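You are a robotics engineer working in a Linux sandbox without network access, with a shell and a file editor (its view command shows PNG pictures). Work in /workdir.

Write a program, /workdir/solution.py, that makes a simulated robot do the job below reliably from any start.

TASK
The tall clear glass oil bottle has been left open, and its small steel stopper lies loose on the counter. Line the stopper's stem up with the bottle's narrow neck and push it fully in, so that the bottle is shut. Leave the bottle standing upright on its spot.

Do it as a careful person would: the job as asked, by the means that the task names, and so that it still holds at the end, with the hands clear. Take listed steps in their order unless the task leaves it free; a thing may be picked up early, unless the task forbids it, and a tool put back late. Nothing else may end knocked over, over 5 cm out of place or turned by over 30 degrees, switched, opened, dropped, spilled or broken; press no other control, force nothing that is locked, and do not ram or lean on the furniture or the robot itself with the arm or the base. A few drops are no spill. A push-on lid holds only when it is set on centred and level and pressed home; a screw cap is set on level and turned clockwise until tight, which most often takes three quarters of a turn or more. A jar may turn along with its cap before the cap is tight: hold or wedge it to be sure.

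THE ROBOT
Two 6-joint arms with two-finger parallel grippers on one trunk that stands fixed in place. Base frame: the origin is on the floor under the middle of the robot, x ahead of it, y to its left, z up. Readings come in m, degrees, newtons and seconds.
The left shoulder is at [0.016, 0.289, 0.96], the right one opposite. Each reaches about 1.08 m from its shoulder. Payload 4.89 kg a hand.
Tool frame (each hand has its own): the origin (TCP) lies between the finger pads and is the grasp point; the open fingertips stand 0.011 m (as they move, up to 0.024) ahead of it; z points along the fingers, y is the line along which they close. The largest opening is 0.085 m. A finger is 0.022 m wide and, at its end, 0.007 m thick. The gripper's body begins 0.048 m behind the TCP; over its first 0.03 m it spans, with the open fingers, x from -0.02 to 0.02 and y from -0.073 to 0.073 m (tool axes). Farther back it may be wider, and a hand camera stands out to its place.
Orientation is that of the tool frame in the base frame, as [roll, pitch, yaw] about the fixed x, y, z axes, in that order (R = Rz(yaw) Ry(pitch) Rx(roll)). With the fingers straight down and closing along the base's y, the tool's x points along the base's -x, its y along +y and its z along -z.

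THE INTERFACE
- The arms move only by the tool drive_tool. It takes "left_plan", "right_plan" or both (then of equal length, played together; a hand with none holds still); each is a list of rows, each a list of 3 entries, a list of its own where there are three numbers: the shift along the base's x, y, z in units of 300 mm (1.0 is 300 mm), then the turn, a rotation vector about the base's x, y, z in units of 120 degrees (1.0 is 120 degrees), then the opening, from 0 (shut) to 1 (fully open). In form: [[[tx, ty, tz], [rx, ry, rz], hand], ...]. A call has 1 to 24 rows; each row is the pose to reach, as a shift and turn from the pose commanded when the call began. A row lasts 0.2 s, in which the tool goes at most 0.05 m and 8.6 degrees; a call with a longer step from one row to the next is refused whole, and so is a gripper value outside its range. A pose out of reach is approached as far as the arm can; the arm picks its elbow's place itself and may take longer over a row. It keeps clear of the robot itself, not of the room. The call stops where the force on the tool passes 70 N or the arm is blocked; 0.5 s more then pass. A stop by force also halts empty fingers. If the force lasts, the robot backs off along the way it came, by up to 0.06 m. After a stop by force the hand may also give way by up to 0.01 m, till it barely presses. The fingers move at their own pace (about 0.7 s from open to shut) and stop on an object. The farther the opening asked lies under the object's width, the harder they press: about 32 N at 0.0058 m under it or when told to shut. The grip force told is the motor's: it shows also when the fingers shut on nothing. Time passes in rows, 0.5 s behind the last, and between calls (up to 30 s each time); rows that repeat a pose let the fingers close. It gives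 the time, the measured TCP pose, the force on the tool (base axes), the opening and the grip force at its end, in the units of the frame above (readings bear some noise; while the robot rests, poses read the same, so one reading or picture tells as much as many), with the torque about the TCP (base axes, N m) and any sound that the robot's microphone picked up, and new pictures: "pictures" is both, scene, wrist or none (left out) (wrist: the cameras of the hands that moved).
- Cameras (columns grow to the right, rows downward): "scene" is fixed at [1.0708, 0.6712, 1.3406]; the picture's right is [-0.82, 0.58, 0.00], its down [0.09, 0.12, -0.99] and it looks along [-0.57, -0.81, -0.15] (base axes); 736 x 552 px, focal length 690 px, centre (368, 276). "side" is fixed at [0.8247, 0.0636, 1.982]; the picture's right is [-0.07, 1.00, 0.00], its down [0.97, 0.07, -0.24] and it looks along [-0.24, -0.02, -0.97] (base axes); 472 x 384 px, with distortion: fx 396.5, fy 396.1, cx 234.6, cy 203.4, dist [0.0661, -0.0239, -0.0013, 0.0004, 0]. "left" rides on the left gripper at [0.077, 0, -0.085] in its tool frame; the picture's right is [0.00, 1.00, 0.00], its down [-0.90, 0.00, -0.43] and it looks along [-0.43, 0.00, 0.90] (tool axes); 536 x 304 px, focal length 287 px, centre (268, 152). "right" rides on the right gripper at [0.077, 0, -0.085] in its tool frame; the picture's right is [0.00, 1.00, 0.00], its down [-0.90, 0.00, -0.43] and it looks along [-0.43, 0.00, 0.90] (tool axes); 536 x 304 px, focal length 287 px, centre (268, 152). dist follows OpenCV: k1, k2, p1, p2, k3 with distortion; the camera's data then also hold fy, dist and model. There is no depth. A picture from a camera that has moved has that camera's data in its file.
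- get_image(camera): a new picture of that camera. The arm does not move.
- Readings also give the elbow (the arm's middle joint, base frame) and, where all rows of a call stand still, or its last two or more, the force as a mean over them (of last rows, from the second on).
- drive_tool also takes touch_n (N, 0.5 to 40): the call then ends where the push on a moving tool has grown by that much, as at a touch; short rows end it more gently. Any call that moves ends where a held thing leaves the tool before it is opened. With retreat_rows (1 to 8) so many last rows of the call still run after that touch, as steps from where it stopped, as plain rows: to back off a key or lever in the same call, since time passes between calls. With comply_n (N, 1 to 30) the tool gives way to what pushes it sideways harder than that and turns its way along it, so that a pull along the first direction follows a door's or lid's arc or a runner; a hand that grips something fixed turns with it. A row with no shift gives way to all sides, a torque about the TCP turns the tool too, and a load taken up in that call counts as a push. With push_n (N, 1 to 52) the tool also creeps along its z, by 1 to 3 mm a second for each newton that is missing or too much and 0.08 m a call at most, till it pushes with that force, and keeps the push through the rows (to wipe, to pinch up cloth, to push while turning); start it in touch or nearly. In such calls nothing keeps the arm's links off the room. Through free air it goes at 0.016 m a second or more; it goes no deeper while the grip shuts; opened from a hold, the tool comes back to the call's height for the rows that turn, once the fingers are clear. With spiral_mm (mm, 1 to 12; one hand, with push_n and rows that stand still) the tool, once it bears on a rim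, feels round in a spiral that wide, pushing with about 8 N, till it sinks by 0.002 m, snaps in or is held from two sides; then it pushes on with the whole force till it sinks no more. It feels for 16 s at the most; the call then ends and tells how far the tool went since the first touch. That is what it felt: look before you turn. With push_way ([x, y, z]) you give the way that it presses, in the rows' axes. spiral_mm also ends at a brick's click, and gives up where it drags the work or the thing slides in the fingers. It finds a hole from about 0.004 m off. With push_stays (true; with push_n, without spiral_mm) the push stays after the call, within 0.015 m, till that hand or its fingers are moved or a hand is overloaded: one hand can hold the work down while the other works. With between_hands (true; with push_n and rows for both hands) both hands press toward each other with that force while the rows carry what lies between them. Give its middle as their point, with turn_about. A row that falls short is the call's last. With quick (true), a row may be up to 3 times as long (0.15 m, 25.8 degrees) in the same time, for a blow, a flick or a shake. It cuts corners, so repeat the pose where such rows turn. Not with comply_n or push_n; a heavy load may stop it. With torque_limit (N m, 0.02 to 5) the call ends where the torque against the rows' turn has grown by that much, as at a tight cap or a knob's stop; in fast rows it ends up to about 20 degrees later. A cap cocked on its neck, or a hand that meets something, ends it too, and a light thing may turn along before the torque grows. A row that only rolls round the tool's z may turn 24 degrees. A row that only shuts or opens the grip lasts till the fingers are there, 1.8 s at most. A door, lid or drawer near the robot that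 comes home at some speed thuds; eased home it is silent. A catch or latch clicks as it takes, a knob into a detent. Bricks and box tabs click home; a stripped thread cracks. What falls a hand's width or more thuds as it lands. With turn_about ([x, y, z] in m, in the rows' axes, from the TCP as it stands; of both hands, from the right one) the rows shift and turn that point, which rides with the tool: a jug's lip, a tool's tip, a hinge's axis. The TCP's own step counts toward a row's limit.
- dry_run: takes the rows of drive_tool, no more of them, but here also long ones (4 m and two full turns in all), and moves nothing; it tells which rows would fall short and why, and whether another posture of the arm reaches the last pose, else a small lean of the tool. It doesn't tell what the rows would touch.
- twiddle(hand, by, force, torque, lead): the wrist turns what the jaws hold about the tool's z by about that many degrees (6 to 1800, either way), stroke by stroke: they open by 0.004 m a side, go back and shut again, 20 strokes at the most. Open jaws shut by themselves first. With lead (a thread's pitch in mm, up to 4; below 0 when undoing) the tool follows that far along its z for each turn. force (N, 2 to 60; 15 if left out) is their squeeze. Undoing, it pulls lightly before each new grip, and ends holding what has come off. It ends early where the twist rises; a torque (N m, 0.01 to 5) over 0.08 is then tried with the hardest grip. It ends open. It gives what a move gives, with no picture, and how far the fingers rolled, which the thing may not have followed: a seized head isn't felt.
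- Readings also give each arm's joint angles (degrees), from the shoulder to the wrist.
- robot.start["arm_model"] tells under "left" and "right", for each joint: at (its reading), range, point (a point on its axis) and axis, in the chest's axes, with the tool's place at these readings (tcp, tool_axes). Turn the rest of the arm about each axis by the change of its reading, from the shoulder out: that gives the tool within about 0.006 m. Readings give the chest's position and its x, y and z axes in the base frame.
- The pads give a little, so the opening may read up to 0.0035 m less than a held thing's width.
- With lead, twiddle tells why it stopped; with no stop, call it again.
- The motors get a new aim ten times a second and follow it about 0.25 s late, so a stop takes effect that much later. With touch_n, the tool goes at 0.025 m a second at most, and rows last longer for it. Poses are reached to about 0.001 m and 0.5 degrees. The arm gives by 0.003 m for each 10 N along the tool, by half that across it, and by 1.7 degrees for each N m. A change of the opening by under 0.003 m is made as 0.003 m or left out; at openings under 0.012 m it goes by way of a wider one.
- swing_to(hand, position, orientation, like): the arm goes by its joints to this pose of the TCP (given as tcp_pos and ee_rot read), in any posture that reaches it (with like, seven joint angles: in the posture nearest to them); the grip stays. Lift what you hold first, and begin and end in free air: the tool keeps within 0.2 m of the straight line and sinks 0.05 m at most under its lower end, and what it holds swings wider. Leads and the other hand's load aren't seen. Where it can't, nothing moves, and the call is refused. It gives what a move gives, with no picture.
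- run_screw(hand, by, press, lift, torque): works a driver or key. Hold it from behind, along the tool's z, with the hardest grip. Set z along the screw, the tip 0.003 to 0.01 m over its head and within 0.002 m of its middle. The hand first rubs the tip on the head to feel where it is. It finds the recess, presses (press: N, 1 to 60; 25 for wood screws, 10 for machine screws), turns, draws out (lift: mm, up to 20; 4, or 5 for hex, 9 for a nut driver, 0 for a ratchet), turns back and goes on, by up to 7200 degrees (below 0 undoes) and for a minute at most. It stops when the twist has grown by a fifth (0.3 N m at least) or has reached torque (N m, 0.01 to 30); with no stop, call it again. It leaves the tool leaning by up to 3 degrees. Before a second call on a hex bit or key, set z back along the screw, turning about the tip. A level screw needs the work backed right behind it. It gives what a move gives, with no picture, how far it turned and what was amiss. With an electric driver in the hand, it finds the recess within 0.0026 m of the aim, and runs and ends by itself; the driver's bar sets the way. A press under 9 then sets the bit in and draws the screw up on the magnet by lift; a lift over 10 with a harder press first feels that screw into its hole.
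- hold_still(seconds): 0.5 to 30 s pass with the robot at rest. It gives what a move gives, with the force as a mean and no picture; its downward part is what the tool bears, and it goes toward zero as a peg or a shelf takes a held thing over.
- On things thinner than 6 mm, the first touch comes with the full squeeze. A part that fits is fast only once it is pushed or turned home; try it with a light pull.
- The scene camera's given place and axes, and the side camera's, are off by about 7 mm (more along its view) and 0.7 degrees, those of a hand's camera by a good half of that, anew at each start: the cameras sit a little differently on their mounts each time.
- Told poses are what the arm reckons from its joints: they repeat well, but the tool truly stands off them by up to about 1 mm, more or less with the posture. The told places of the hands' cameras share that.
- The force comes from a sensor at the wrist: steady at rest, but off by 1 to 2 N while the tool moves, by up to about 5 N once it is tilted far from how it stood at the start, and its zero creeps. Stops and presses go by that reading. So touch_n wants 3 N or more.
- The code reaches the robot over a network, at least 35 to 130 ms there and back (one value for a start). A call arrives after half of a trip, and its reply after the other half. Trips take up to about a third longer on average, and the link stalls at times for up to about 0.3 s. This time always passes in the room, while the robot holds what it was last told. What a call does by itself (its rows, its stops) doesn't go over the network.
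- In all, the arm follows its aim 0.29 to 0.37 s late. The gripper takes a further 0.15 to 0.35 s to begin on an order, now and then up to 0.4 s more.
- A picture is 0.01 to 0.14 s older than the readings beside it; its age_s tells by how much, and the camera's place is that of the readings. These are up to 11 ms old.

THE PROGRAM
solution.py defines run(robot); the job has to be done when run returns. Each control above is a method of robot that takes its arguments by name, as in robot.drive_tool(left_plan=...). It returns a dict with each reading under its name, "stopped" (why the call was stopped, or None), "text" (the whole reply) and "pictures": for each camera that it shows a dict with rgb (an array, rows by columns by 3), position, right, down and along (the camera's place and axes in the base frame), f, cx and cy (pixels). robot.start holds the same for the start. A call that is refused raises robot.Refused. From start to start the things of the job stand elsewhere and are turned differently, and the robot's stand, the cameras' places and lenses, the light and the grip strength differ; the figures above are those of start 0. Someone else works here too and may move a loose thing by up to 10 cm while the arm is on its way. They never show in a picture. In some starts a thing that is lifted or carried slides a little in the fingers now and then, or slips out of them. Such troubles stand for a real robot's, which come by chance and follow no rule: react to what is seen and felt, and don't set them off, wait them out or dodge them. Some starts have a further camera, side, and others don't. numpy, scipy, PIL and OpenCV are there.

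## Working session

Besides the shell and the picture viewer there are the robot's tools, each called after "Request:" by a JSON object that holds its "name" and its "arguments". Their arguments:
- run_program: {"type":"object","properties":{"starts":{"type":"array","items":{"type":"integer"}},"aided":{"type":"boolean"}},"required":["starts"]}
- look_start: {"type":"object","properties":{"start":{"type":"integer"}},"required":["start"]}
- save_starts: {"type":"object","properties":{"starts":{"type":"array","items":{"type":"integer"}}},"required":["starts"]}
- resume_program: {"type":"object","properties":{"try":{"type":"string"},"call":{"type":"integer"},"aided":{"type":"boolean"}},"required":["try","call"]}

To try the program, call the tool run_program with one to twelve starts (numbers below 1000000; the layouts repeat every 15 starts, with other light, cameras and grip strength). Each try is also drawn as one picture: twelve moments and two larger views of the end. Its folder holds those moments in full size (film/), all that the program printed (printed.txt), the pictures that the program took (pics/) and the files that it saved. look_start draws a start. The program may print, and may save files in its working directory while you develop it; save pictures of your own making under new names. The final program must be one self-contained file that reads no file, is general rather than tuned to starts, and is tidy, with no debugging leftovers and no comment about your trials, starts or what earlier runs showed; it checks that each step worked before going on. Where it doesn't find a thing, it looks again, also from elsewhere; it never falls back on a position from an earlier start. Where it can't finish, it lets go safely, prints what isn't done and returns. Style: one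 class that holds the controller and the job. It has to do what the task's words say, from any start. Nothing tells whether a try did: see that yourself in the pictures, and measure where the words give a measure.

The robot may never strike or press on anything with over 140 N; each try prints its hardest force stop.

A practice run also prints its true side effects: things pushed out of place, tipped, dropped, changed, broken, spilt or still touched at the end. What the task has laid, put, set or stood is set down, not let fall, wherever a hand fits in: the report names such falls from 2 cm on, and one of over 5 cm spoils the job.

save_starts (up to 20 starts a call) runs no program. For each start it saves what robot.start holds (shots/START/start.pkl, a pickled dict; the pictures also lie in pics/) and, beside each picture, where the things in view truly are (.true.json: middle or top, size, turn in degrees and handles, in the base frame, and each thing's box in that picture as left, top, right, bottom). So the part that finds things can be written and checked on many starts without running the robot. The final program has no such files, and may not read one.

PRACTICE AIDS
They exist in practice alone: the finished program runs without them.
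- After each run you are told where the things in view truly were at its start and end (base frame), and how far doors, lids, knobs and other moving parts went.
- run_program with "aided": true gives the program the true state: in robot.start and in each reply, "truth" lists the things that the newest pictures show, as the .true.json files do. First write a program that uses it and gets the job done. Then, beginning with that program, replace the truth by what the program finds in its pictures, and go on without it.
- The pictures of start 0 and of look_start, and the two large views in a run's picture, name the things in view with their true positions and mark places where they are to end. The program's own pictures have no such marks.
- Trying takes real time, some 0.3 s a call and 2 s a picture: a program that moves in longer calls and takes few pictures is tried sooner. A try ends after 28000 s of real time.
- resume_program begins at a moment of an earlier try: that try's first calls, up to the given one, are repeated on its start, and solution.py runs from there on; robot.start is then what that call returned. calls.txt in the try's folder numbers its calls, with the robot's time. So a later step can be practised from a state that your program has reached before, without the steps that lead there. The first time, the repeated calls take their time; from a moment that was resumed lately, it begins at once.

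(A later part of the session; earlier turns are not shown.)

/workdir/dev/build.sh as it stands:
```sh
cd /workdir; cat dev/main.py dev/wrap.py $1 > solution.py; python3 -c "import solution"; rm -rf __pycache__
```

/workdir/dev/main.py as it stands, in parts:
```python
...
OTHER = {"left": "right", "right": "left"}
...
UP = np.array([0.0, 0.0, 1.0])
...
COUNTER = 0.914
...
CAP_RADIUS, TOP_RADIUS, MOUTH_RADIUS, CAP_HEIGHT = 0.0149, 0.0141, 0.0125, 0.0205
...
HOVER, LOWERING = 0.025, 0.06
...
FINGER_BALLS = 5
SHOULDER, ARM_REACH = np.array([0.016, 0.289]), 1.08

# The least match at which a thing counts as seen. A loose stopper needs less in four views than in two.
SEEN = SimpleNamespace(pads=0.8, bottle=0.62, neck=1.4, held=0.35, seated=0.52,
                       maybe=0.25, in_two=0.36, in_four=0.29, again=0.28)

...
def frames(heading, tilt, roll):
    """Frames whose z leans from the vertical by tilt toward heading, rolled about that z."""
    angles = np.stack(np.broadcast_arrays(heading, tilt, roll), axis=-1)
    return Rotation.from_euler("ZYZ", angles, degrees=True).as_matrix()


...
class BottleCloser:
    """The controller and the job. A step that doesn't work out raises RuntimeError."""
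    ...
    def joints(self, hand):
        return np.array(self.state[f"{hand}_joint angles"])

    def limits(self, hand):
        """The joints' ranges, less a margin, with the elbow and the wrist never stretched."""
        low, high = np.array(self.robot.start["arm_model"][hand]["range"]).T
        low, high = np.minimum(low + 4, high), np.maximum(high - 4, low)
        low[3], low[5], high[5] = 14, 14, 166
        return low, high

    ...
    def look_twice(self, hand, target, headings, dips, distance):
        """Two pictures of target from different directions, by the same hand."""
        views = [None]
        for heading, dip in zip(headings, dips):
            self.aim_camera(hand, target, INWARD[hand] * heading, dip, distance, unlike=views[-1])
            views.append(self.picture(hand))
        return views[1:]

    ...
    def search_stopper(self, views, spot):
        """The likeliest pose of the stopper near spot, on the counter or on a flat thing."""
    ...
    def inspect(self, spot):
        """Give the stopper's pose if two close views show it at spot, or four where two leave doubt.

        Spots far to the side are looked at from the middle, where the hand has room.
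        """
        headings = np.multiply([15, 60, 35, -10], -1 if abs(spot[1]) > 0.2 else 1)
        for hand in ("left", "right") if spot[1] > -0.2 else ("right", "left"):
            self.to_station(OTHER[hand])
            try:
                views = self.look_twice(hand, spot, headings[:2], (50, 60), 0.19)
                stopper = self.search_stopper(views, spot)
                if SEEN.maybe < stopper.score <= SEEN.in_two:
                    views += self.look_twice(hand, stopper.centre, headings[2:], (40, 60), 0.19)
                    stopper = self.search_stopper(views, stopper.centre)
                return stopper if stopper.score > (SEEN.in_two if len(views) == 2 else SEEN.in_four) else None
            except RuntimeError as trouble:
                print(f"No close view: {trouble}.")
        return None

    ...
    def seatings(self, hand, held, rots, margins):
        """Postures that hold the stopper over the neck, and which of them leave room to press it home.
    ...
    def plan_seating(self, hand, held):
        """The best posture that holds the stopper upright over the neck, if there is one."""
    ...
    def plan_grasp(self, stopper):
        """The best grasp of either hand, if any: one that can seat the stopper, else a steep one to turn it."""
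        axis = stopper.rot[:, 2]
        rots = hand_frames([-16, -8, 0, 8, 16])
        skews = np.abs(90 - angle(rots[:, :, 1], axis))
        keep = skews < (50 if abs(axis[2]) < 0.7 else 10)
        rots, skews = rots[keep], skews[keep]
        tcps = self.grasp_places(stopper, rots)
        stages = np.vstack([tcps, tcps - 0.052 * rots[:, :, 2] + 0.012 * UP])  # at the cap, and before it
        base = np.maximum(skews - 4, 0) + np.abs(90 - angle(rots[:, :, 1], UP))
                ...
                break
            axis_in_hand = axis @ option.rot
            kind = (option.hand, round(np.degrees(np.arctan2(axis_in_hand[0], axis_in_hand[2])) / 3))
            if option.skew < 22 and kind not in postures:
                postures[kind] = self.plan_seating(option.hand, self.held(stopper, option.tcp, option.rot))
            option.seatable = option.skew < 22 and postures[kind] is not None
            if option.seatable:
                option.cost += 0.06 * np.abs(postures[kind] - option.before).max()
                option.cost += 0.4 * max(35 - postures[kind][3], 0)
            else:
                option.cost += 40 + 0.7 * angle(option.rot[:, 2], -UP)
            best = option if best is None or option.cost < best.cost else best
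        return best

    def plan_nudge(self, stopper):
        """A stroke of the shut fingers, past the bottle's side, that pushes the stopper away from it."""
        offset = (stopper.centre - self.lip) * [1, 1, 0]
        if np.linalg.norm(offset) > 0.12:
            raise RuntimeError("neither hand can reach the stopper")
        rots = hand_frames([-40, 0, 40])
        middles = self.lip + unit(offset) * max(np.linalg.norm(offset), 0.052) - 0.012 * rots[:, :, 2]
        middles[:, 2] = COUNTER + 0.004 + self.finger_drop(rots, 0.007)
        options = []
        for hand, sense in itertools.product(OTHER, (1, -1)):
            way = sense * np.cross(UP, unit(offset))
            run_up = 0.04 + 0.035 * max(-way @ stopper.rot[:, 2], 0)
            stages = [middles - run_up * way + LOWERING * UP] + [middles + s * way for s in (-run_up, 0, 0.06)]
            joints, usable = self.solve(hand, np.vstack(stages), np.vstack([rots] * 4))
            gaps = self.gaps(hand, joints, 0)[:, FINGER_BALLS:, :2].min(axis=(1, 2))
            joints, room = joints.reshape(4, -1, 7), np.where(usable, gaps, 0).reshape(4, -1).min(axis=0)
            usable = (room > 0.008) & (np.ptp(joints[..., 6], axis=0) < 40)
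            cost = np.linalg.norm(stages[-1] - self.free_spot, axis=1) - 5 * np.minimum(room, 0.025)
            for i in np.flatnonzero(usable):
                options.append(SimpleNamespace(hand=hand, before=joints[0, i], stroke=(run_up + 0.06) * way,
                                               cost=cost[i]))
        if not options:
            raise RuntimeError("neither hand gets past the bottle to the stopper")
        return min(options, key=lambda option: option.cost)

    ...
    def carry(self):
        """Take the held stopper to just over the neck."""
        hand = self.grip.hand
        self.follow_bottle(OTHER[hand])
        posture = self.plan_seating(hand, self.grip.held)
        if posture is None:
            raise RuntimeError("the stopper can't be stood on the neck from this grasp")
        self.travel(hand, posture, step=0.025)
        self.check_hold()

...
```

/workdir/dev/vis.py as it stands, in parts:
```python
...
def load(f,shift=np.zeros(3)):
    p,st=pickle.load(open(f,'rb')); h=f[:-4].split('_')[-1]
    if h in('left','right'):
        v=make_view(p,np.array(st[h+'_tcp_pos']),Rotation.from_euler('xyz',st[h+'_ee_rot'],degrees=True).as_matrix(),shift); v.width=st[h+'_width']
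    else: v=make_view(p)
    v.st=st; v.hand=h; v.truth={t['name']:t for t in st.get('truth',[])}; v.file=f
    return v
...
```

```bash
cd /workdir; python3 - <<'E'
s=open('dev/main.py').read()
def rep(a,b):
    global s
    assert s.count(a)==1,(s.count(a),a)
    s=s.replace(a,b)
rep("in_four=0.29","in_four=0.28")
rep('''                stopper = self.search_stopper(views, spot)
                if SEEN.maybe < stopper.score <= SEEN.in_two:
                    views += self.look_twice(hand, stopper.centre, headings[2:], (40, 60), 0.19)
                    stopper = self.search_stopper(views, stopper.centre)
                return stopper if stopper.score > (SEEN.in_two if len(views) == 2 else SEEN.in_four) else None
''','''                stopper, least = self.search_stopper(views, spot), SEEN.in_two
                if SEEN.maybe < stopper.score <= least:
                    views += self.look_twice(hand, stopper.centre, headings[2:], (40, 60), 0.19)
                    stopper, least = self.search_stopper(views, stopper.centre), SEEN.in_four
                return stopper if stopper.score > least else None
''')
rep('''        """The best grasp of either hand, if any: one that can seat the stopper, else a steep one to turn it."""''',
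    '''        """The best grasp, if any: one that can seat the stopper, else a steep one to turn it."""''')
rep('''            stages = [middles - run_up * way + LOWERING * UP] + [middles + s * way for s in (-run_up, 0, 0.06)]
''','''            stages = [middles + s * way for s in (-run_up, -run_up, 0, 0.06)]
            stages[0] += LOWERING * UP
''')
rep('''                options.append(SimpleNamespace(hand=hand, before=joints[0, i], stroke=(run_up + 0.06) * way,
                                               cost=cost[i]))''','''                options.append(SimpleNamespace(hand=hand, before=joints[0, i], cost=cost[i],
                                               stroke=(run_up + 0.06) * way))''')
open('dev/main.py','w').write(s)
E
awk 'length>108{print FILENAME": "FNR": "length}' dev/main.py; python3 -m pyflakes dev/main.py 2>&1 | head; cp dev/main.py solution.py; python3 -c "import solution"; rm -rf __pycache__; grep -n -i -E 'open\(|pickle|truth|start [0-9]|trial|dbg' solution.py
```

```text
python3.13: No module named pyflakes
```

Request:
{"name": "run_program", "arguments": {"starts": [200,201,202,203,204,205,206,207,208,209,210,211]}}

```text
start 200: the program ran to its end; ended at 113 s after 50 calls; force stops 0; side effects: none; picture: runs/032_start200/film.png
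truly, at the start (base frame, m): glass oil bottle middle [0.874, 0.131, 1.048], turned 130.0 degrees
truly, at the end (base frame, m): glass oil bottle middle [0.874, 0.131, 1.048], turned 130.0 degrees; oil bottle stopper middle [0.874, 0.131, 1.197], turned -95.0 degrees
truly, parts that move: cutlery drawer slides from 0 (shut) to 420 (open) mm: 0 at the start, 0 to 0 on the way, 0 at the end; kitchen scale tare button slides from 0 (shut) to 2 (open) mm: -0 at the start, -0 to -0 on the way, -0 at the end
The bottle is shut.

start 201: the program ran to its end; ended at 89 s after 43 calls; force stops 0; side effects: none; picture: runs/032_start201/film.png
truly, at the start (base frame, m): glass oil bottle middle [0.927, 0.078, 1.048], turned -116.0 degrees
truly, at the end (base frame, m): glass oil bottle middle [0.927, 0.078, 1.048], turned -116.0 degrees; oil bottle stopper middle [0.927, 0.078, 1.197], turned -95.0 degrees
truly, parts that move: cutlery drawer slides from 0 (shut) to 420 (open) mm: 0 at the start, 0 to 0 on the way, 0 at the end; kitchen scale tare button slides from 0 (shut) to 2 (open) mm: -0 at the start, -0 to -0 on the way, -0 at the end
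The bottle is shut.

start 202: the program ran to its end; ended at 92 s after 43 calls; force stops 0; side effects: none; picture: runs/032_start202/film.png
truly, at the start (base frame, m): glass oil bottle middle [0.892, 0.182, 1.048], turned -16.0 degrees
truly, at the end (base frame, m): glass oil bottle middle [0.892, 0.182, 1.048], turned -15.0 degrees; oil bottle stopper middle [0.892, 0.182, 1.197], turned -95.0 degrees
truly, parts that move: cutlery drawer slides from 0 (shut) to 420 (open) mm: 0 at the start, 0 to 0 on the way, 0 at the end; kitchen scale tare button slides from 0 (shut) to 2 (open) mm: -0 at the start, -0 to -0 on the way, -0 at the end; linen drawer slides from 0 (shut) to 420 (open) mm: 0 at the start, 0 to 0 on the way, 0 at the end
The bottle is shut.

start 203: the program ran to its end; ended at 100 s after 48 calls; force stops 0; side effects: none; picture: runs/032_start203/film.png
truly, at the start (base frame, m): glass oil bottle middle [0.868, 0.06, 1.048], turned 160.0 degrees
truly, at the end (base frame, m): glass oil bottle middle [0.868, 0.06, 1.048], turned 160.0 degrees; oil bottle stopper middle [0.868, 0.06, 1.197], turned -115.0 degrees
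truly, parts that move: cutlery drawer slides from 0 (shut) to 420 (open) mm: 0 at the start, 0 to 0 on the way, 0 at the end; kitchen scale tare button slides from 0 (shut) to 2 (open) mm: -0 at the start, -0 to -0 on the way, -0 at the end
The bottle is shut.

start 204: the program ran to its end; ended at 104 s after 44 calls; force stops 0; side effects: none; picture: runs/032_start204/film.png
truly, at the start (base frame, m): glass oil bottle middle [0.952, 0.051, 1.048], turned -59.0 degrees
truly, at the end (base frame, m): glass oil bottle middle [0.952, 0.051, 1.048], turned -59.0 degrees; oil bottle stopper middle [0.952, 0.051, 1.197], turned -90.0 degrees
truly, parts that move: cutlery drawer slides from 0 (shut) to 420 (open) mm: 0 at the start, 0 to 0 on the way, 0 at the end; kitchen scale tare button slides from 0 (shut) to 2 (open) mm: -0 at the start, -0 to -0 on the way, -0 at the end
The bottle is shut.

start 205: the program ran to its end; ended at 123 s after 52 calls; force stops 0; side effects: none; picture: runs/032_start205/film.png
truly, at the start (base frame, m): glass oil bottle middle [0.933, 0.002, 1.048], turned 110.0 degrees
truly, at the end (base frame, m): glass oil bottle middle [0.933, 0.002, 1.048], turned 111.0 degrees; oil bottle stopper middle [0.933, 0.002, 1.197], turned -94.0 degrees
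truly, parts that move: cutlery drawer slides from 0 (shut) to 420 (open) mm: 0 at the start, 0 to 0 on the way, 0 at the end; kitchen scale tare button slides from 0 (shut) to 2 (open) mm: -0 at the start, -0 to -0 on the way, -0 at the end
The bottle is shut.

start 206: the program ran to its end; ended at 557 s after 223 calls; force stops 0; side effects: none; picture: runs/032_start206/film.png
truly, at the start (base frame, m): glass oil bottle middle [0.979, 0.01, 1.048], turned -87.0 degrees
truly, at the end (base frame, m): glass oil bottle middle [0.979, 0.01, 1.048], turned -86.0 degrees; oil bottle stopper middle [0.979, 0.01, 1.197], turned -71.0 degrees
truly, parts that move: cutlery drawer slides from 0 (shut) to 420 (open) mm: 0 at the start, 0 to 0 on the way, 0 at the end; kitchen scale tare button slides from 0 (shut) to 2 (open) mm: -0 at the start, -0 to -0 on the way, -0 at the end; linen drawer slides from 0 (shut) to 420 (open) mm: 0 at the start, 0 to 0 on the way, 0 at the end
Trying again: the stopper can't be stood on the neck from this grasp.
Trying again: the stopper can't be stood on the neck from this grasp.
Trying again: the stopper can't be stood on the neck from this grasp.
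Trying again: the stopper can't be stood on the neck from this grasp.
The bottle is shut.

start 207: the program ran to its end; ended at 99 s after 43 calls; force stops 0; side effects: none; picture: runs/032_start207/film.png
truly, at the start (base frame, m): glass oil bottle middle [0.905, 0.188, 1.048], turned 83.0 degrees
truly, at the end (base frame, m): glass oil bottle middle [0.905, 0.188, 1.048], turned 83.0 degrees; oil bottle stopper middle [0.905, 0.188, 1.197], turned -95.0 degrees
truly, parts that move: cutlery drawer slides from 0 (shut) to 420 (open) mm: 0 at the start, 0 to 0 on the way, 0 at the end; kitchen scale tare button slides from 0 (shut) to 2 (open) mm: -0 at the start, -0 to -0 on the way, -0 at the end
The bottle is shut.

start 208: the program ran to its end; ended at 105 s after 44 calls; force stops 0; side effects: none; picture: runs/032_start208/film.png
truly, at the start (base frame, m): glass oil bottle middle [0.938, 0.022, 1.048], turned 90.0 degrees
truly, at the end (base frame, m): glass oil bottle middle [0.938, 0.022, 1.048], turned 90.0 degrees; oil bottle stopper middle [0.938, 0.022, 1.197], turned -104.0 degrees
truly, parts that move: cutlery drawer slides from 0 (shut) to 420 (open) mm: 0 at the start, 0 to 0 on the way, 0 at the end; kitchen scale tare button slides from 0 (shut) to 2 (open) mm: -0 at the start, -0 to -0 on the way, -0 at the end
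The bottle is shut.

start 209: the program ran to its end; ended at 99 s after 48 calls; force stops 0; side effects: none; picture: runs/032_start209/film.png
truly, at the start (base frame, m): glass oil bottle middle [0.891, 0.068, 1.048], turned 17.0 degrees
truly, at the end (base frame, m): glass oil bottle middle [0.891, 0.068, 1.048], turned 17.0 degrees; oil bottle stopper middle [0.891, 0.068, 1.197], turned -95.0 degrees
truly, parts that move: cutlery drawer slides from 0 (shut) to 420 (open) mm: 0 at the start, 0 to 0 on the way, 0 at the end; kitchen scale tare button slides from 0 (shut) to 2 (open) mm: -0 at the start, -0 to -0 on the way, -0 at the end
The bottle is shut.

start 210: the program ran to its end; ended at 108 s after 49 calls; force stops 0; side effects: none; picture: runs/032_start210/film.png
truly, at the start (base frame, m): glass oil bottle middle [0.887, 0.124, 1.048], turned 52.0 degrees
truly, at the end (base frame, m): glass oil bottle middle [0.887, 0.124, 1.048], turned 52.0 degrees; oil bottle stopper middle [0.887, 0.124, 1.197], turned -95.0 degrees
truly, parts that move: cutlery drawer slides from 0 (shut) to 420 (open) mm: 0 at the start, 0 to 0 on the way, 0 at the end; kitchen scale tare button slides from 0 (shut) to 2 (open) mm: -0 at the start, -0 to -0 on the way, -0 at the end
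The bottle is shut.

start 211: the program ran to its end; ended at 102 s after 44 calls; force stops 0; side effects: none; picture: runs/032_start211/film.png
truly, at the start (base frame, m): glass oil bottle middle [0.95, 0.02, 1.048], turned -42.0 degrees
truly, at the end (base frame, m): glass oil bottle middle [0.95, 0.02, 1.048], turned -42.0 degrees; oil bottle stopper middle [0.95, 0.02, 1.197], turned -95.0 degrees
truly, parts that move: cutlery drawer slides from 0 (shut) to 420 (open) mm: 0 at the start, 0 to 0 on the way, 0 at the end; kitchen scale tare button slides from 0 (shut) to 2 (open) mm: -0 at the start, -0 to -0 on the way, -0 at the end
The bottle is shut.
```

View /workdir/runs/032_start206/film.png

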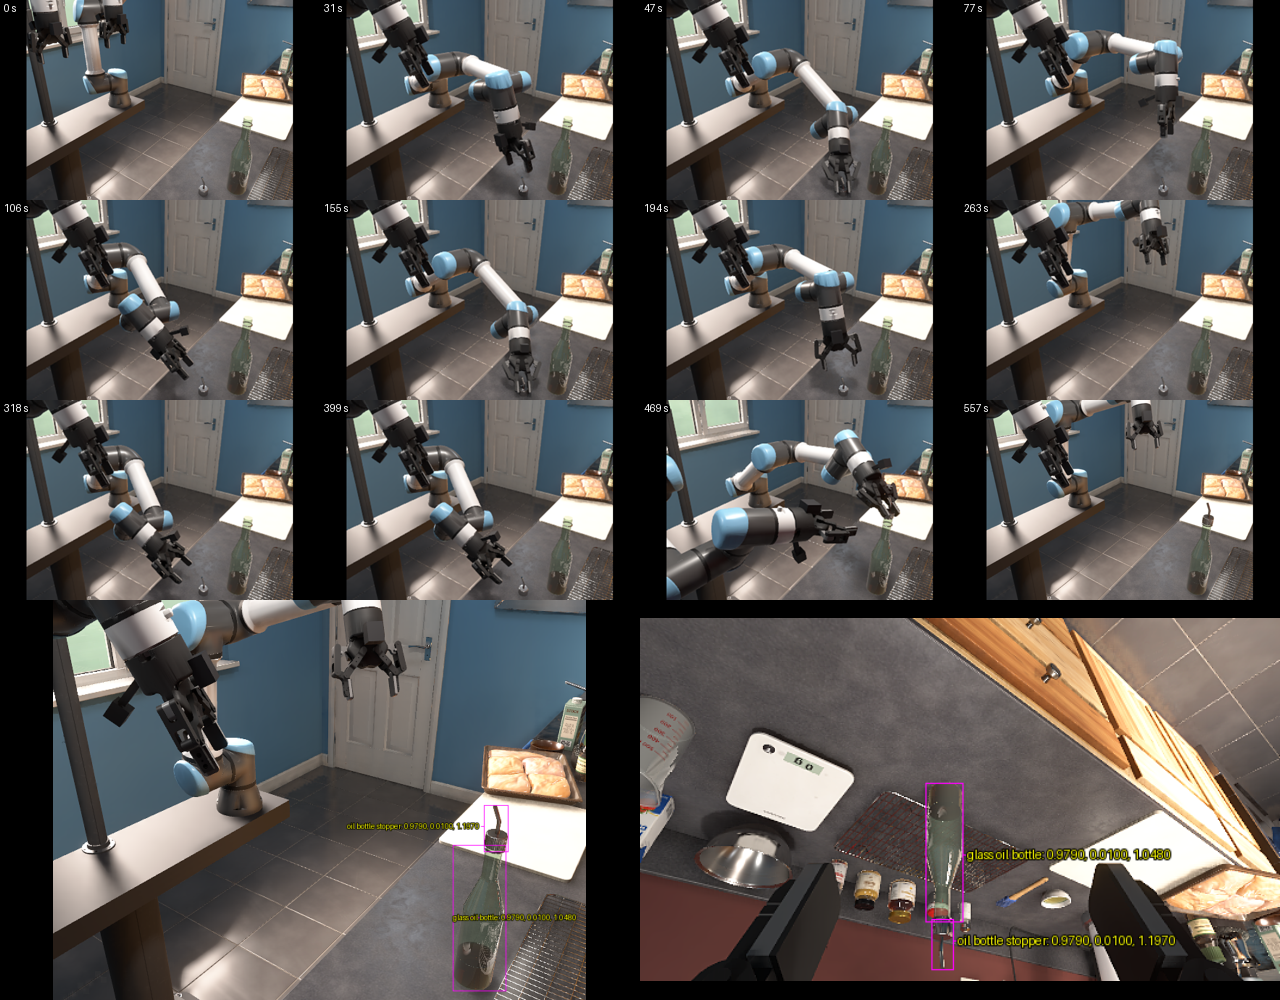

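```bash
cd /workdir; ls runs/032_start206; head -c 1500 runs/032_start206/calls.txt; echo; wc runs/032_start206/calls.txt; grep -l -i 'left the' runs/032_*/calls.txt; grep -i -c 'held thing' runs/032_*/calls.txt
```

```text
calls.txt
film
film.png
pics
printed.txt
solution.py
1 2.7 s drive_tool
2 2.8 s get_image
3 5.7 s drive_tool
4 5.8 s get_image
5 6.1 s get_image
6 6.3 s get_image
7 7.7 s drive_tool
8 10.8 s drive_tool
9 15.4 s drive_tool
10 15.6 s get_image
11 20.7 s drive_tool
12 22.0 s drive_tool
13 22.1 s get_image
14 31.0 s drive_tool
15 37.1 s drive_tool
16 40.7 s drive_tool
17 42.1 s drive_tool
18 42.2 s get_image
19 45.8 s drive_tool
20 47.4 s drive_tool
21 48.7 s drive_tool
22 49.7 s drive_tool
23 49.9 s get_image
24 50.9 s drive_tool
25 51.0 s get_image
26 54.4 s drive_tool
27 58.6 s drive_tool
28 60.2 s drive_tool
29 63.7 s drive_tool
30 69.3 s drive_tool
31 71.1 s drive_tool
32 72.1 s drive_tool
33 72.2 s get_image
34 72.4 s get_image
35 73.9 s drive_tool
36 77.0 s drive_tool
37 81.7 s drive_tool
38 81.8 s get_image
39 86.9 s drive_tool
40 88.2 s drive_tool
41 88.3 s get_image
42 98.2 s drive_tool
43 99.6 s drive_tool
44 99.7 s get_image
45 105.6 s drive_tool
46 107.0 s drive_tool
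47 107.2 s get_image
48 124.2 s drive_tool
49 130.4 s drive_tool
50 135.9 s drive_tool
51 137.3 s drive_tool
52 138.7 s drive_tool
53 138.8 s get_image
54 142.1 s drive_tool
55 143.7 s drive_tool
56 145.1 s drive_tool
57 146.1 s drive_tool
58 146.2 s get_image
59 147.2 s drive_tool
60 147.4 s get_image
61 150.8 s drive_tool
62 155.0 s drive_tool
63 156.6 s drive_tool
64 160.2 s drive_tool
65 165.8 s drive_tool
66 167.5 s drive_tool
67 168.5 s drive_tool
68 168.6 s get_image
69 168.8 s get_image
70 170.2 s drive_tool
71 173.3 s drive_tool
72 178.0 s drive_t
 223  892 4915 runs/032_start206/calls.txt
runs/032_start200/calls.txt:0
runs/032_start201/calls.txt:0
runs/032_start202/calls.txt:0
runs/032_start203/calls.txt:0
runs/032_start204/calls.txt:0
runs/032_start205/calls.txt:0
runs/032_start206/calls.txt:0
runs/032_start207/calls.txt:0
runs/032_start208/calls.txt:0
runs/032_start209/calls.txt:0
runs/032_start210/calls.txt:0
runs/032_start211/calls.txt:0
```

```bash
cd /workdir; cp dev/main.py dev/main_v6.py; sh dev/build.sh
```

```text
(no output)
```

Request:
{"name": "run_program", "arguments": {"starts": [206], "aided": true}}

```text
start 206: the program ran to its end; ended at 134 s after 51 calls; force stops 0; side effects: none; picture: runs/033_start206/film.png
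truly, at the start (base frame, m): glass oil bottle middle [0.979, 0.01, 1.048], turned -87.0 degrees
truly, at the end (base frame, m): glass oil bottle middle [0.979, 0.01, 1.048], turned -87.0 degrees; oil bottle stopper middle [0.979, 0.01, 1.197], turned -76.0 degrees
truly, parts that move: cutlery drawer slides from 0 (shut) to 420 (open) mm: 0 at the start, 0 to 0 on the way, 0 at the end; kitchen scale tare button slides from 0 (shut) to 2 (open) mm: -0 at the start, -0 to -0 on the way, -0 at the end; linen drawer slides from 0 (shut) to 420 (open) mm: 0 at the start, 0 to 0 on the way, 0 at the end
The bottle is shut.
```

```bash
cd /workdir; cp dev/main.py solution.py; grep -v '^pic' runs/033_start206/log.txt | cut -c1-260 | head -50; cat dev/t_plan.py
```

```text
 drive left 9  2.6 [0.6541, 0.2087, 1.3017] [179.9, 24.5, 142.1] F [1.0, 0.2, -1.7] w 0.0852  
 drive right 9  5.6 [0.6543, -0.2096, 1.3019] [179.9, 24.5, -142.1] F [0.5, 1.8, 0.2] w 0.0852  
find_bottle ((v2 v3)) -> ([0.9824 0.0106 1.182 ] 0.8236)  [0.4s]
likeliest_spot ((v2 v3) [0.9824 0.0106 1.182 ] ()) -> [ 0.904 -0.072  0.929]  [0.1s]
 drive right 1  7.6 [0.6536, -0.2097, 1.301] [180.0, 24.5, -142.2] F [0.7, 2.2, 0.4] w 0.0852  
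 drive left 11  10.7 [0.8568, 0.015, 1.0819] [-155.7, 11.3, -166.2] F [1.6, 0.7, -1.6] w 0.0852  
 drive left 3 {'touch_n': 10} 15.3 [0.8782, -0.0403, 1.0058] [-152.9, 5.0, -155.4] F [0.6, 0.3, -1.9] w 0.0852  
 drive left 21  20.6 [0.8766, -0.0592, 1.0079] [160.2, 5.2, 85.7] F [0.0, 0.4, -0.7] w 0.0852  
 drive left 3 {'touch_n': 10} 21.9 [0.8751, -0.0624, 1.0108] [159.0, -3.0, 70.3] F [0.3, -0.6, -0.7] w 0.0852  
best_fit ((v4 v5) ({centre=[ 0.8987 -0.0701  0.9232] rot=z[ 0.014 -0.022  1.   ] score=0.3546} {centre=[ 0.8987 -0.0701  0.9233] rot=z[ 0.013 -0.021  1.   ] score=0.3526} {centre=[ 0.8989 -0.07    0.9231] rot=z[ 0.009 -0.025  1.   ] score=0.3499} {centre=[ 0.8
search_stopper ((v4 v5) [ 0.904 -0.072  0.929]) -> {centre=[ 0.8987 -0.0701  0.9232] rot=z[ 0.014 -0.022  1.   ] score=0.3546}  [6.9s]
 drive left 10  31.6 [0.8705, -0.051, 1.0017] [170.8, 21.6, 125.9] F [1.5, 0.1, -1.7] w 0.0852  
 drive left 3 {'touch_n': 10} 33.0 [0.8666, -0.0475, 1.0007] [179.8, 24.6, 144.7] F [1.0, 0.3, -1.4] w 0.0852  
 drive left 22  39.0 [0.8389, -0.0727, 0.9859] [158.2, -48.2, 36.1] F [0.7, 0.6, -0.8] w 0.0852  
 drive left 3 {'touch_n': 10} 40.4 [0.8315, -0.0825, 0.976] [179.9, -55.1, 10.1] F [0.7, 1.0, -0.8] w 0.0852  
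best_fit ((v4 v5 v6 v7) ({centre=[ 0.8991 -0.0709  0.9238] rot=z[-0.002  0.023  1.   ] score=0.3426} {centre=[ 0.8988 -0.0699  0.9242] rot=z[ 0.003 -0.007  1.   ] score=0.336} {centre=[ 0.8991 -0.0708  0.9238] rot=z[0.001 0.019 1.   ] score=0.3406} {centre=[ 0
search_stopper ((v4 v5 v6 v7) [ 0.8987 -0.0701  0.9232]) -> {centre=[ 0.8991 -0.0709  0.9238] rot=z[-0.002  0.023  1.   ] score=0.3426}  [12.3s]
plan_grasp ({centre=[ 0.8991 -0.0709  0.9238] rot=z[-0.002  0.023  1.   ] score=0.3426}) -> {hand=left tcp=[ 0.8954 -0.0664  0.9376] rot=z[ 0.527 -0.628 -0.574] before=[ 14.  50.   0.  69. 168.  61. 157.] cost=20.42 skew=0.7516 seatable=True}  [1.5s]
 drive right 1  55.0 [0.6552, -0.21, 1.3021] [-180.0, 24.5, -141.7] F [0.9, 1.8, 0.3] w 0.0852  
 drive left 24  61.2 [0.8513, -0.0572, 1.0026] [154.7, 42.7, 133.1] F [0.7, 1.3, -2.7] w 0.0552  
 drive left 24  66.8 [0.8599, -0.0428, 0.9904] [-137.8, -34.1, -100.7] F [1.8, 1.1, -3.8] w 0.0552  
 drive left 4  68.3 [0.8639, -0.0381, 0.9841] [-156.7, -49.8, -76.8] F [1.3, 1.2, -4.7] w 0.0552  
 drive left 3 {'touch_n': 10} 69.7 [0.8679, -0.0337, 0.98] [-180.0, -55.0, -49.8] F [1.7, 1.7, -4.2] w 0.0552  
fit_stopper ((v8) [ 0.8991 -0.0709  0.9238] z[-0.002  0.023  1.   ] 0.003 2 10) -> {centre=[ 0.8977 -0.0713  0.9215] rot=z[0.    0.014 1.   ] score=0.5136}  [0.1s]
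locate_again (left {centre=[ 0.8991 -0.0709  0.9238] rot=z[-0.002  0.023  1.   ] score=0.3426}) -> {centre=[ 0.8969 -0.0702  0.9245] rot=z[0.    0.014 1.   ] score=0.5136}  [0.1s]
 drive left 12 {'touch_n': 5} 73.2 [0.8932, -0.0653, 0.9374] [-179.9, -55.0, -50.0] F [2.2, 1.7, -4.4] w 0.0552  
 drive left 1  75.3 [0.8931, -0.0652, 0.9366] [-179.9, -55.0, -50.0] F [2.4, 1.6, -4.7] w 0.0297  
 drive left 3  76.7 [0.8933, -0.0652, 0.9668] [-179.8, -55.0, -50.0] F [1.6, 1.7, -5.2] w 0.0297  
 drive right 1  77.7 [0.6537, -0.2096, 1.3023] [180.0, 24.6, -142.2] F [0.6, 1.9, 0.1] w 0.0852  
follow_bottle (right) -> None  [0.0s]
 drive left 13  81.8 [0.9772, 0.0143, 1.2303] [-179.9, -54.9, -35.2] F [1.4, 1.2, -4.5] w 0.0297  
carry () -> None  [0.6s]
 drive right 12  85.0 [0.937, -0.0899, 1.2042] [-179.7, 76.3, -114.6] F [0.8, 6.6, 0.3] w 0.0852  
 drive right 12  89.0 [0.8718, -0.0005, 1.2037] [179.1, 76.8, -175.5] F [1.4, 0.9, 1.0] w 0.0852  
 drive right 4 {'touch_n': 10} 92.7 [0.8049, -0.0074, 1.2195] [179.4, 76.8, -175.2] F [1.0, 0.8, 0.8] w 0.0852  
fit_neck ((v10 v11) [0.9824 0.0106 1.182 ]) -> ([0.9794 0.0099 1.1818] 2.188)  [0.2s]
fit_stopper ((v10 v11) [0.9824 0.0107 1.2179] z[0.003 0.003 1.   ] 0.003 6 30) -> {centre=[0.9848 0.0097 1.2172] rot=z[-0.009  0.009  1.   ] score=0.6509}  [0.2s]
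fit_stopper ((v10 v11) [0.9871 0.0074 1.2138] z[0.003 0.003 1.   ] 0.003 6 30) -> {centre=[0.9843 0.0099 1.2169] rot=z[-0.003 -0.002  1.   ] score=0.6506}  [0.2s]
fit_stopper ((v10 v11) [0.9866 0.0077 1.2216] z[0.003 0.003 1.   ] 0.003 6 30) -> {centre=[0.9848 0.0097 1.2174] rot=z[-0.012  0.014  1.   ] score=0.6504}  [0.3s]
fit_stopper ((v10 v11) [0.9809 0.0117 1.2118] z[0.003 0.003 1.   ] 0.003 6 30) -> {centre=[0.9842 0.0097 1.2168] rot=z[0.006 0.003 1.   ] score=0.6494}  [0.2s]
measure ((65 5)) -> None  [2.0s]
line_up ((65 5)) -> None  [2.0s]
 drive left 4 {'touch_n': 4} 95.8 [0.9723, 0.0143, 1.2109] [179.6, -54.3, -34.8] F [2.4, 1.1, -3.9] w 0.0297  
 drive left 1  96.8 [0.9723, 0.0144, 1.2075] [179.6, -54.3, -34.8] F [2.6, 1.0, -3.7] w 0.0297  
 drive left 6 {'touch_n': 4} 98.8 [0.9723, 0.0144, 1.1976] [179.6, -54.3, -34.8] F [1.3, 0.7, -4.0] w 0.0297  
feel_for_neck (0.0011 8) -> True  [0.1s]
 drive left 12 {'touch_n': 22.0} 102.0 [0.9697, 0.0151, 1.1882] [-179.7, -55.7, -35.4] F [3.5, 0.6, 15.7] w 0.0297  snap
 drive left 1  102.9 [0.97, 0.0148, 1.1882] [-179.7, -55.5, -35.4] F [3.0, 1.2, 11.3] w 0.0297  
press () -> None  [0.0s]
 drive left 1  104.7 [0.97, 0.0151, 1.1882] [-179.7, -55.5, -35.3] F [1.3, 1.5, -4.1] w 0.0555  
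from off import *
for s in range(15):
    tr=None
    for f in glob.glob(f'runs/00[67]_start{s}/p04*.pkl'): tr={t['name']:t for t in pickle.load(open(f,'rb'))[1]['truth']}
    J.lip=np.array(tr['glass oil bottle']['centre'])+[0,0,.134]; c=np.array(tr['oil bottle stopper']['centre']); c[2]=COUNTER+CAP_HEIGHT/2
    st=SimpleNamespace(centre=c,rot=np.eye(3)); t=time.time(); g=J.plan_grasp(st); z=g.rot[:,2]
    tcp=J.grasp_places(st,g.rot[None])[0]; q=J.plan_seating(g.hand,J.held(st,tcp,g.rot)); R=J.chain(g.hand,q[None])[1][0]
    print(s,c[:2],J.lip[:2],g.hand,round(np.degrees(np.arctan2(z[1],z[0]))),round(np.degrees(np.arcsin(-z[2]))),round(g.cost,1),J.gaps(g.hand,J.solve(g.hand,tcp[None],g.rot[None])[0],READY)[0,5:].min(0)*1e3,g.before.round(),'seat',round(np.degrees(np.arctan2(R[1,2],R[0,2]))),q.round(),round(time.time()-t,1))
```

```bash
cd /workdir; cat > dev/t_margin.py <<'E'
from off import *
r='runs/033_start206'
J=BottleCloser(SimpleNamespace(start=pickle.load(open(r+'/start.pkl','rb'))))
J.lip=np.array([.9824,.0106,1.182])
print(J.limits('left'))
for hand in OTHER:
  for dip in (20,25,30,35,40,45,50,55,60):
    o=[]
    for flip in (0,180):
        rot=frames(-45,90+dip,flip)
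        held=SimpleNamespace(centre=np.array([0,0,.012]),rot=rot.T)
        upright = Rotation.align_vectors([UP], [held.rot[:, 2]])[0].as_matrix()
        rots = frames(np.arange(0, 360, 5), 0, 0) @ upright
        q,u=J.seatings(hand,held,rots,[.025,.004])
        p=J.plan_seating(hand,held)
        o+=[f'camup={rot[2,0]:.1f}',u.sum(),None if p is None else p.round()]
    print(hand,dip,*o)
rng=np.random.default_rng(0)
for k in range(8):
    st=SimpleNamespace(centre=np.array([.9,-.07,COUNTER+CAP_HEIGHT/2]),rot=frames(rng.uniform(0,360),rng.uniform(0,2),0))
    g=J.plan_grasp(st); z=g.rot[:,2]
    held=J.held(st,g.tcp,g.rot); q=J.plan_seating(g.hand,held)
    print(g.hand,round(np.degrees(np.arctan2(z[1],z[0]))),round(np.degrees(np.arcsin(-z[2]))),g.rot[2,0].round(1),round(g.cost,1),g.seatable,None if q is None else q.round())
E
python3 dev/t_margin.py
```

```text
(array([-166.,  -91.,    0.,   14.,  -62.,   14., -171.]), array([166., 108.,   0., 160., 269., 166., 171.]))
left 20 camup=-0.9 14 [  8.  55.   0.  34. 154.  56. -14.] camup=0.9 6 [  8.  55.   0.  34. 154.  56. 166.]
left 25 camup=-0.9 13 [  8.  55.   0.  31. 145.  57. -17.] camup=0.9 7 [  8.  55.   0.  31. 145.  57. 163.]
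left 30 camup=-0.9 11 [ 10.  54.   0.  28. 138.  64. -16.] camup=0.9 5 [  9.  56.   0.  25. 135.  59. 160.]
left 35 camup=-0.8 7 [ 11.  56.   0.  22. 130.  71. -14.] camup=0.8 3 [ 10.  57.   0.  19. 127.  66. 162.]
left 40 camup=-0.8 0 None camup=0.8 0 None
left 45 camup=-0.7 0 None camup=0.7 0 None
left 50 camup=-0.6 0 None camup=0.6 0 None
left 55 camup=-0.6 0 None camup=0.6 0 None
left 60 camup=-0.5 0 None camup=0.5 0 None
right 20 camup=-0.9 13 [ 10.  56.   0.  31. 153.  57. -14.] camup=0.9 5 [ 10.  56.   0.  31. 153.  57. 166.]
right 25 camup=-0.9 12 [ 11.  55.   0.  30. 147.  64. -13.] camup=0.9 6 [ 10.  57.   0.  27. 144.  59. 163.]
right 30 camup=-0.9 9 [ 11.  57.   0.  23. 137.  66. -15.] camup=0.9 3 [ 10.  59.   0.  19. 133.  60. 161.]
right 35 camup=-0.8 4 [ 13.  59.   0.  15. 127.  72. -13.] camup=0.8 2 [ 13.  59.   0.  15. 127.  72. 167.]
right 40 camup=-0.8 0 None camup=0.8 0 None
right 45 camup=-0.7 0 None camup=0.7 0 None
right 50 camup=-0.6 0 None camup=0.6 0 None
right 55 camup=-0.6 0 None camup=0.6 0 None
right 60 camup=-0.5 0 None camup=0.5 0 None
left -50 35 0.8 19.7 True [ 12.  58.   0.  17. 127.  71. 166.]
left -50 35 0.8 19.8 True [ 12.  58.   0.  16. 127.  71. 166.]
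left -50 35 0.8 19.2 True [ 10.  58.   0.  18. 129.  66. 163.]
left -50 35 0.8 19.9 True [ 12.  58.   0.  16. 127.  71. 166.]
left -50 35 0.8 20.9 True [ 12.  59.   0.  14. 125.  71. 166.]
left -50 35 0.8 19.8 True [ 12.  58.   0.  16. 127.  71. 166.]
left -50 35 0.8 19.7 True [ 12.  58.   0.  17. 127.  71. 166.]
left -50 35 0.8 19.5 True [ 12.  58.   0.  17. 128.  71. 166.]
```

```bash
cd /workdir; python3 - <<'E'
s=open('dev/main.py').read()
a="                option.cost += 0.4 * max(35 - postures[kind][3], 0)\n"
assert s.count(a)==1
s=s.replace(a,"                option.cost += np.interp(postures[kind][3], *STRETCH_COST)\n")
a="SHOULDER, ARM_REACH = np.array([0.016, 0.289]), 1.08\n"
s=s.replace(a,a+"STRETCH_COST = ([14, 24, 35], [30, 4.4, 0])  # over the elbow's bend: a straight arm has no reach to spare\n")
open('dev/main.py','w').write(s)
E
python3 dev/t_margin.py | tail -8; python3 dev/t_plan.py
```

```text
left -50 35 0.8 35.6 True [ 12.  58.   0.  17. 127.  71. 166.]
left -50 35 0.8 36.2 True [ 12.  58.   0.  16. 127.  71. 166.]
left -50 35 0.8 33.0 True [ 10.  58.   0.  18. 129.  66. 163.]
left -50 35 0.8 36.6 True [ 12.  58.   0.  16. 127.  71. 166.]
left -50 35 0.8 42.5 True [ 12.  59.   0.  14. 125.  71. 166.]
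left -50 35 0.8 36.3 True [ 12.  58.   0.  16. 127.  71. 166.]
left -50 35 0.8 35.8 True [ 12.  58.   0.  17. 127.  71. 166.]
left -50 35 0.8 34.5 True [ 12.  58.   0.  17. 128.  71. 166.]
0 [ 0.85 -0.07] [0.89 0.12] left -40 40 3.8 [ 31.05  76.72 293.06] [ 18.  43.   0.  79. 170.  73. 166.] seat -45 [  2.  33.   0.  57. 131.  59. 149.] 1.4
1 [ 0.9  -0.07] [0.95 0.02] left -35 40 22.9 [ 31.04  17.22 299.83] [ 18.  48.   0.  69. 166.  77. 169.] seat -40 [ 11.  51.   0.  26. 123.  68. 160.] 1.8
2 [ 0.85 -0.07] [0.88 0.16] left -40 40 3.8 [ 31.05  96.33 293.06] [ 18.  43.   0.  79. 170.  73. 166.] seat -45 [ -1.  30.   0.  61. 131.  57. 147.] 1.4
3 [ 0.9  -0.07] [0.92 0.14] left -40 40 3.7 [ 31.05  80.94 306.47] [ 17.  48.   0.  69. 165.  73. 165.] seat -45 [  1.  37.   0.  50. 127.  58. 148.] 1.3
4 [ 0.9  -0.07] [0.92 0.19] left -40 40 3.9 [ 31.05  92.72 306.47] [ 17.  48.   0.  69. 165.  73. 165.] seat -45 [ -3.  36.   0.  50. 125.  55. 145.] 1.3
5 [ 0.85 -0.07] [0.87 0.13] left -40 40 3.8 [ 31.05  79.14 293.06] [ 18.  43.   0.  79. 170.  73. 166.] seat -45 [  2.  30.   0.  60. 132.  58. 149.] 1.2
6 [ 0.9  -0.12] [0.93 0.08] left -40 40 3.7 [ 31.05  77.11 292.57] [ 21.  52.   0.  62. 162.  75. 167.] seat -45 [  6.  42.   0.  41. 126.  61. 152.] 1.2
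7 [ 0.85 -0.07] [0.89 0.18] left -40 40 4.0 [ 31.05 108.65 293.06] [ 18.  43.   0.  79. 170.  73. 166.] seat -45 [ -3.  31.   0.  58. 129.  56. 145.] 1.2
8 [ 0.85 -0.07] [0.87 0.06] left -20 55 9.6 [ 30.8   27.96 257.31] [ 24.  44.   0.  65. 144.  92.   4.] seat -45 [ 10.  40.   0.  35. 105.  71. -30.] 1.4
9 [ 0.9  -0.07] [0.95 0.05] left -40 40 6.0 [ 31.05  26.86 306.47] [ 17.  48.   0.  69. 165.  73. 165.] seat -40 [  8.  49.   0.  30. 124.  66. 158.] 1.2
10 [ 0.9  -0.12] [0.93 0.  ] right 50 35 20.4 [ 23.2  103.26 462.53] [ -2.  42.   0.  84. 167.  50. 144.] seat 45 [ 11.  48.   0.  35. 133.  63. 159.] 1.4
11 [ 0.9  -0.07] [0.98 0.01] right 80 25 36.6 [ 18.63  87.12 486.28] [ -4.  52.   0.  64. 129.  26. 104.] seat 45 [ 10.  57.   0.  25. 143.  59. 164.] 1.8
12 [ 0.85 -0.07] [0.91 0.19] left -40 40 4.1 [ 31.05 121.37 293.06] [ 18.  43.   0.  79. 170.  73. 166.] seat -45 [ -3.  33.   0.  55. 127.  55. 144.] 1.3
13 [ 0.9  -0.07] [0.94 0.02] right 55 35 23.8 [ 24.69  78.63 449.23] [  1.  44.   0.  79. 163.  49. 142.] seat 45 [ 12.  51.   0.  30. 131.  64. 160.] 1.6
14 [ 0.85 -0.07] [0.89 0.07] left -40 40 3.8 [ 31.05  30.28 293.06] [ 18.  43.   0.  79. 170.  73. 166.] seat -45 [  7.  36.   0.  51. 131.  62. 153.] 1.2
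```

```bash
cd /workdir; python3 - <<'E'
s=open('dev/main.py').read()
def rep(a,b):
    global s
    assert s.count(a)==1,(s.count(a),a)
    s=s.replace(a,b)
rep("STRETCH_COST = ([14, 24, 35], [30, 4.4, 0])  # over the elbow's bend: a straight arm has no reach to spare","STRETCH_COST = ([14, 23, 35], [45, 5, 0])  # over the elbow's bend: a straight arm has no reach to spare")
rep('''        if posture is None:
            raise RuntimeError("the stopper can't be stood on the neck from this grasp")
''','''        if posture is None:
            self.tried.append(self.grip.rot)
            raise RuntimeError("the stopper can't be stood on the neck from this grasp")
''')
open('dev/main.py','w').write(s)
E
python3 dev/t_margin.py | tail -8; python3 dev/t_plan.py | cut -c1-60; sh dev/build.sh
```

```text
right 80 25 0.9 41.2 True [ 10.  58.   0.  22. 141.  59. 163.]
right 80 25 0.9 38.4 True [ 10.  58.   0.  23. 142.  59. 164.]
left -50 35 0.8 41.2 True [ 10.  58.   0.  18. 129.  66. 163.]
right 80 25 0.9 45.0 True [ 10.  59.   0.  21. 139.  59. 163.]
right 80 25 0.9 43.3 True [ 10.  59.   0.  22. 140.  59. 163.]
right 80 25 0.9 38.5 True [ 10.  58.   0.  23. 142.  59. 164.]
right 80 25 0.9 38.7 True [ 10.  58.   0.  23. 141.  59. 164.]
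right 80 25 0.9 40.5 True [ 10.  58.   0.  22. 141.  59. 163.]
0 [ 0.85 -0.07] [0.89 0.12] left -40 40 3.8 [ 31.05  76.72 2
1 [ 0.9  -0.07] [0.95 0.02] left -35 40 23.0 [ 31.04  17.22 
2 [ 0.85 -0.07] [0.88 0.16] left -40 40 3.8 [ 31.05  96.33 2
3 [ 0.9  -0.07] [0.92 0.14] left -40 40 3.7 [ 31.05  80.94 3
4 [ 0.9  -0.07] [0.92 0.19] left -40 40 3.9 [ 31.05  92.72 3
5 [ 0.85 -0.07] [0.87 0.13] left -40 40 3.8 [ 31.05  79.14 2
6 [ 0.9  -0.12] [0.93 0.08] left -40 40 3.7 [ 31.05  77.11 2
7 [ 0.85 -0.07] [0.89 0.18] left -40 40 4.0 [ 31.05 108.65 2
8 [ 0.85 -0.07] [0.87 0.06] left -20 55 9.6 [ 30.8   27.96 2
9 [ 0.9  -0.07] [0.95 0.05] left -40 40 6.1 [ 31.05  26.86 3
10 [ 0.9  -0.12] [0.93 0.  ] right 50 35 20.4 [ 23.2  103.26
11 [ 0.9  -0.07] [0.98 0.01] right 80 25 36.8 [ 18.63  87.12
12 [ 0.85 -0.07] [0.91 0.19] left -40 40 4.1 [ 31.05 121.37 
13 [ 0.9  -0.07] [0.94 0.02] right 55 35 23.9 [ 24.69  78.63
14 [ 0.85 -0.07] [0.89 0.07] left -40 40 3.8 [ 31.05  30.28 
```

Request:
{"name": "run_program", "arguments": {"starts": [206,26,41,11,16,28], "aided": true}}

```text
start 206: the program ran to its end; ended at 135 s after 50 calls; force stops 0; side effects: none; picture: runs/034_start206/film.png
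truly, at the start (base frame, m): glass oil bottle middle [0.979, 0.01, 1.048], turned -87.0 degrees
truly, at the end (base frame, m): glass oil bottle middle [0.979, 0.01, 1.048], turned -87.0 degrees; oil bottle stopper middle [0.979, 0.01, 1.197], turned -125.0 degrees
truly, parts that move: cutlery drawer slides from 0 (shut) to 420 (open) mm: 0 at the start, 0 to 0 on the way, 0 at the end; kitchen scale tare button slides from 0 (shut) to 2 (open) mm: -0 at the start, -0 to -0 on the way, -0 at the end
The bottle is shut.

start 26: the program ran to its end; ended at 109 s after 46 calls; force stops 0; side effects: none; picture: runs/034_start26/film.png
truly, at the start (base frame, m): glass oil bottle middle [0.979, 0.01, 1.048], turned -87.0 degrees
truly, at the end (base frame, m): glass oil bottle middle [0.979, 0.01, 1.048], turned -87.0 degrees; oil bottle stopper middle [0.979, 0.01, 1.197], turned -125.0 degrees
truly, parts that move: cutlery drawer slides from 0 (shut) to 420 (open) mm: 0 at the start, 0 to 0 on the way, 0 at the end; kitchen scale tare button slides from 0 (shut) to 2 (open) mm: -0 at the start, -0 to -0 on the way, -0 at the end
The bottle is shut.

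start 41: the program ran to its end; ended at 106 s after 45 calls; force stops 0; side effects: none; picture: runs/034_start41/film.png
truly, at the start (base frame, m): glass oil bottle middle [0.979, 0.01, 1.048], turned -87.0 degrees
truly, at the end (base frame, m): glass oil bottle middle [0.979, 0.01, 1.048], turned -87.0 degrees; oil bottle stopper middle [0.979, 0.01, 1.197], turned -125.0 degrees
truly, parts that move: cutlery drawer slides from 0 (shut) to 420 (open) mm: 0 at the start, 0 to 0 on the way, 0 at the end; kitchen scale tare button slides from 0 (shut) to 2 (open) mm: -0 at the start, -0 to -0 on the way, -0 at the end
The bottle is shut.

start 11: the program ran to its end; ended at 104 s after 44 calls; force stops 0; side effects: none; picture: runs/034_start11/film.png
truly, at the start (base frame, m): glass oil bottle middle [0.979, 0.01, 1.048], turned -87.0 degrees
truly, at the end (base frame, m): glass oil bottle middle [0.979, 0.01, 1.048], turned -87.0 degrees; oil bottle stopper middle [0.979, 0.01, 1.197], turned -125.0 degrees
truly, parts that move: cutlery drawer slides from 0 (shut) to 420 (open) mm: 0 at the start, 0 to 0 on the way, 0 at the end; kitchen scale tare button slides from 0 (shut) to 2 (open) mm: -0 at the start, -0 to -0 on the way, -0 at the end
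The bottle is shut.

start 16: the program ran to its end; ended at 102 s after 44 calls; force stops 0; side effects: none; picture: runs/034_start16/film.png
truly, at the start (base frame, m): glass oil bottle middle [0.95, 0.02, 1.048], turned -42.0 degrees
truly, at the end (base frame, m): glass oil bottle middle [0.95, 0.02, 1.048], turned -42.0 degrees; oil bottle stopper middle [0.95, 0.02, 1.197], turned -101.0 degrees
truly, parts that move: cutlery drawer slides from 0 (shut) to 420 (open) mm: 0 at the start, 0 to 0 on the way, 0 at the end; kitchen scale tare button slides from 0 (shut) to 2 (open) mm: -0 at the start, -0 to -0 on the way, -0 at the end
The bottle is shut.

start 28: the program ran to its end; ended at 111 s after 50 calls; force stops 0; side effects: none; picture: runs/034_start28/film.png
truly, at the start (base frame, m): glass oil bottle middle [0.938, 0.022, 1.048], turned 90.0 degrees
truly, at the end (base frame, m): glass oil bottle middle [0.938, 0.022, 1.048], turned 90.0 degrees; oil bottle stopper middle [0.938, 0.022, 1.197], turned -104.0 degrees
truly, parts that move: cutlery drawer slides from 0 (shut) to 420 (open) mm: 0 at the start, 0 to 0 on the way, 0 at the end; kitchen scale tare button slides from 0 (shut) to 2 (open) mm: -0 at the start, -0 to -0 on the way, -0 at the end
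The bottle is shut.
```

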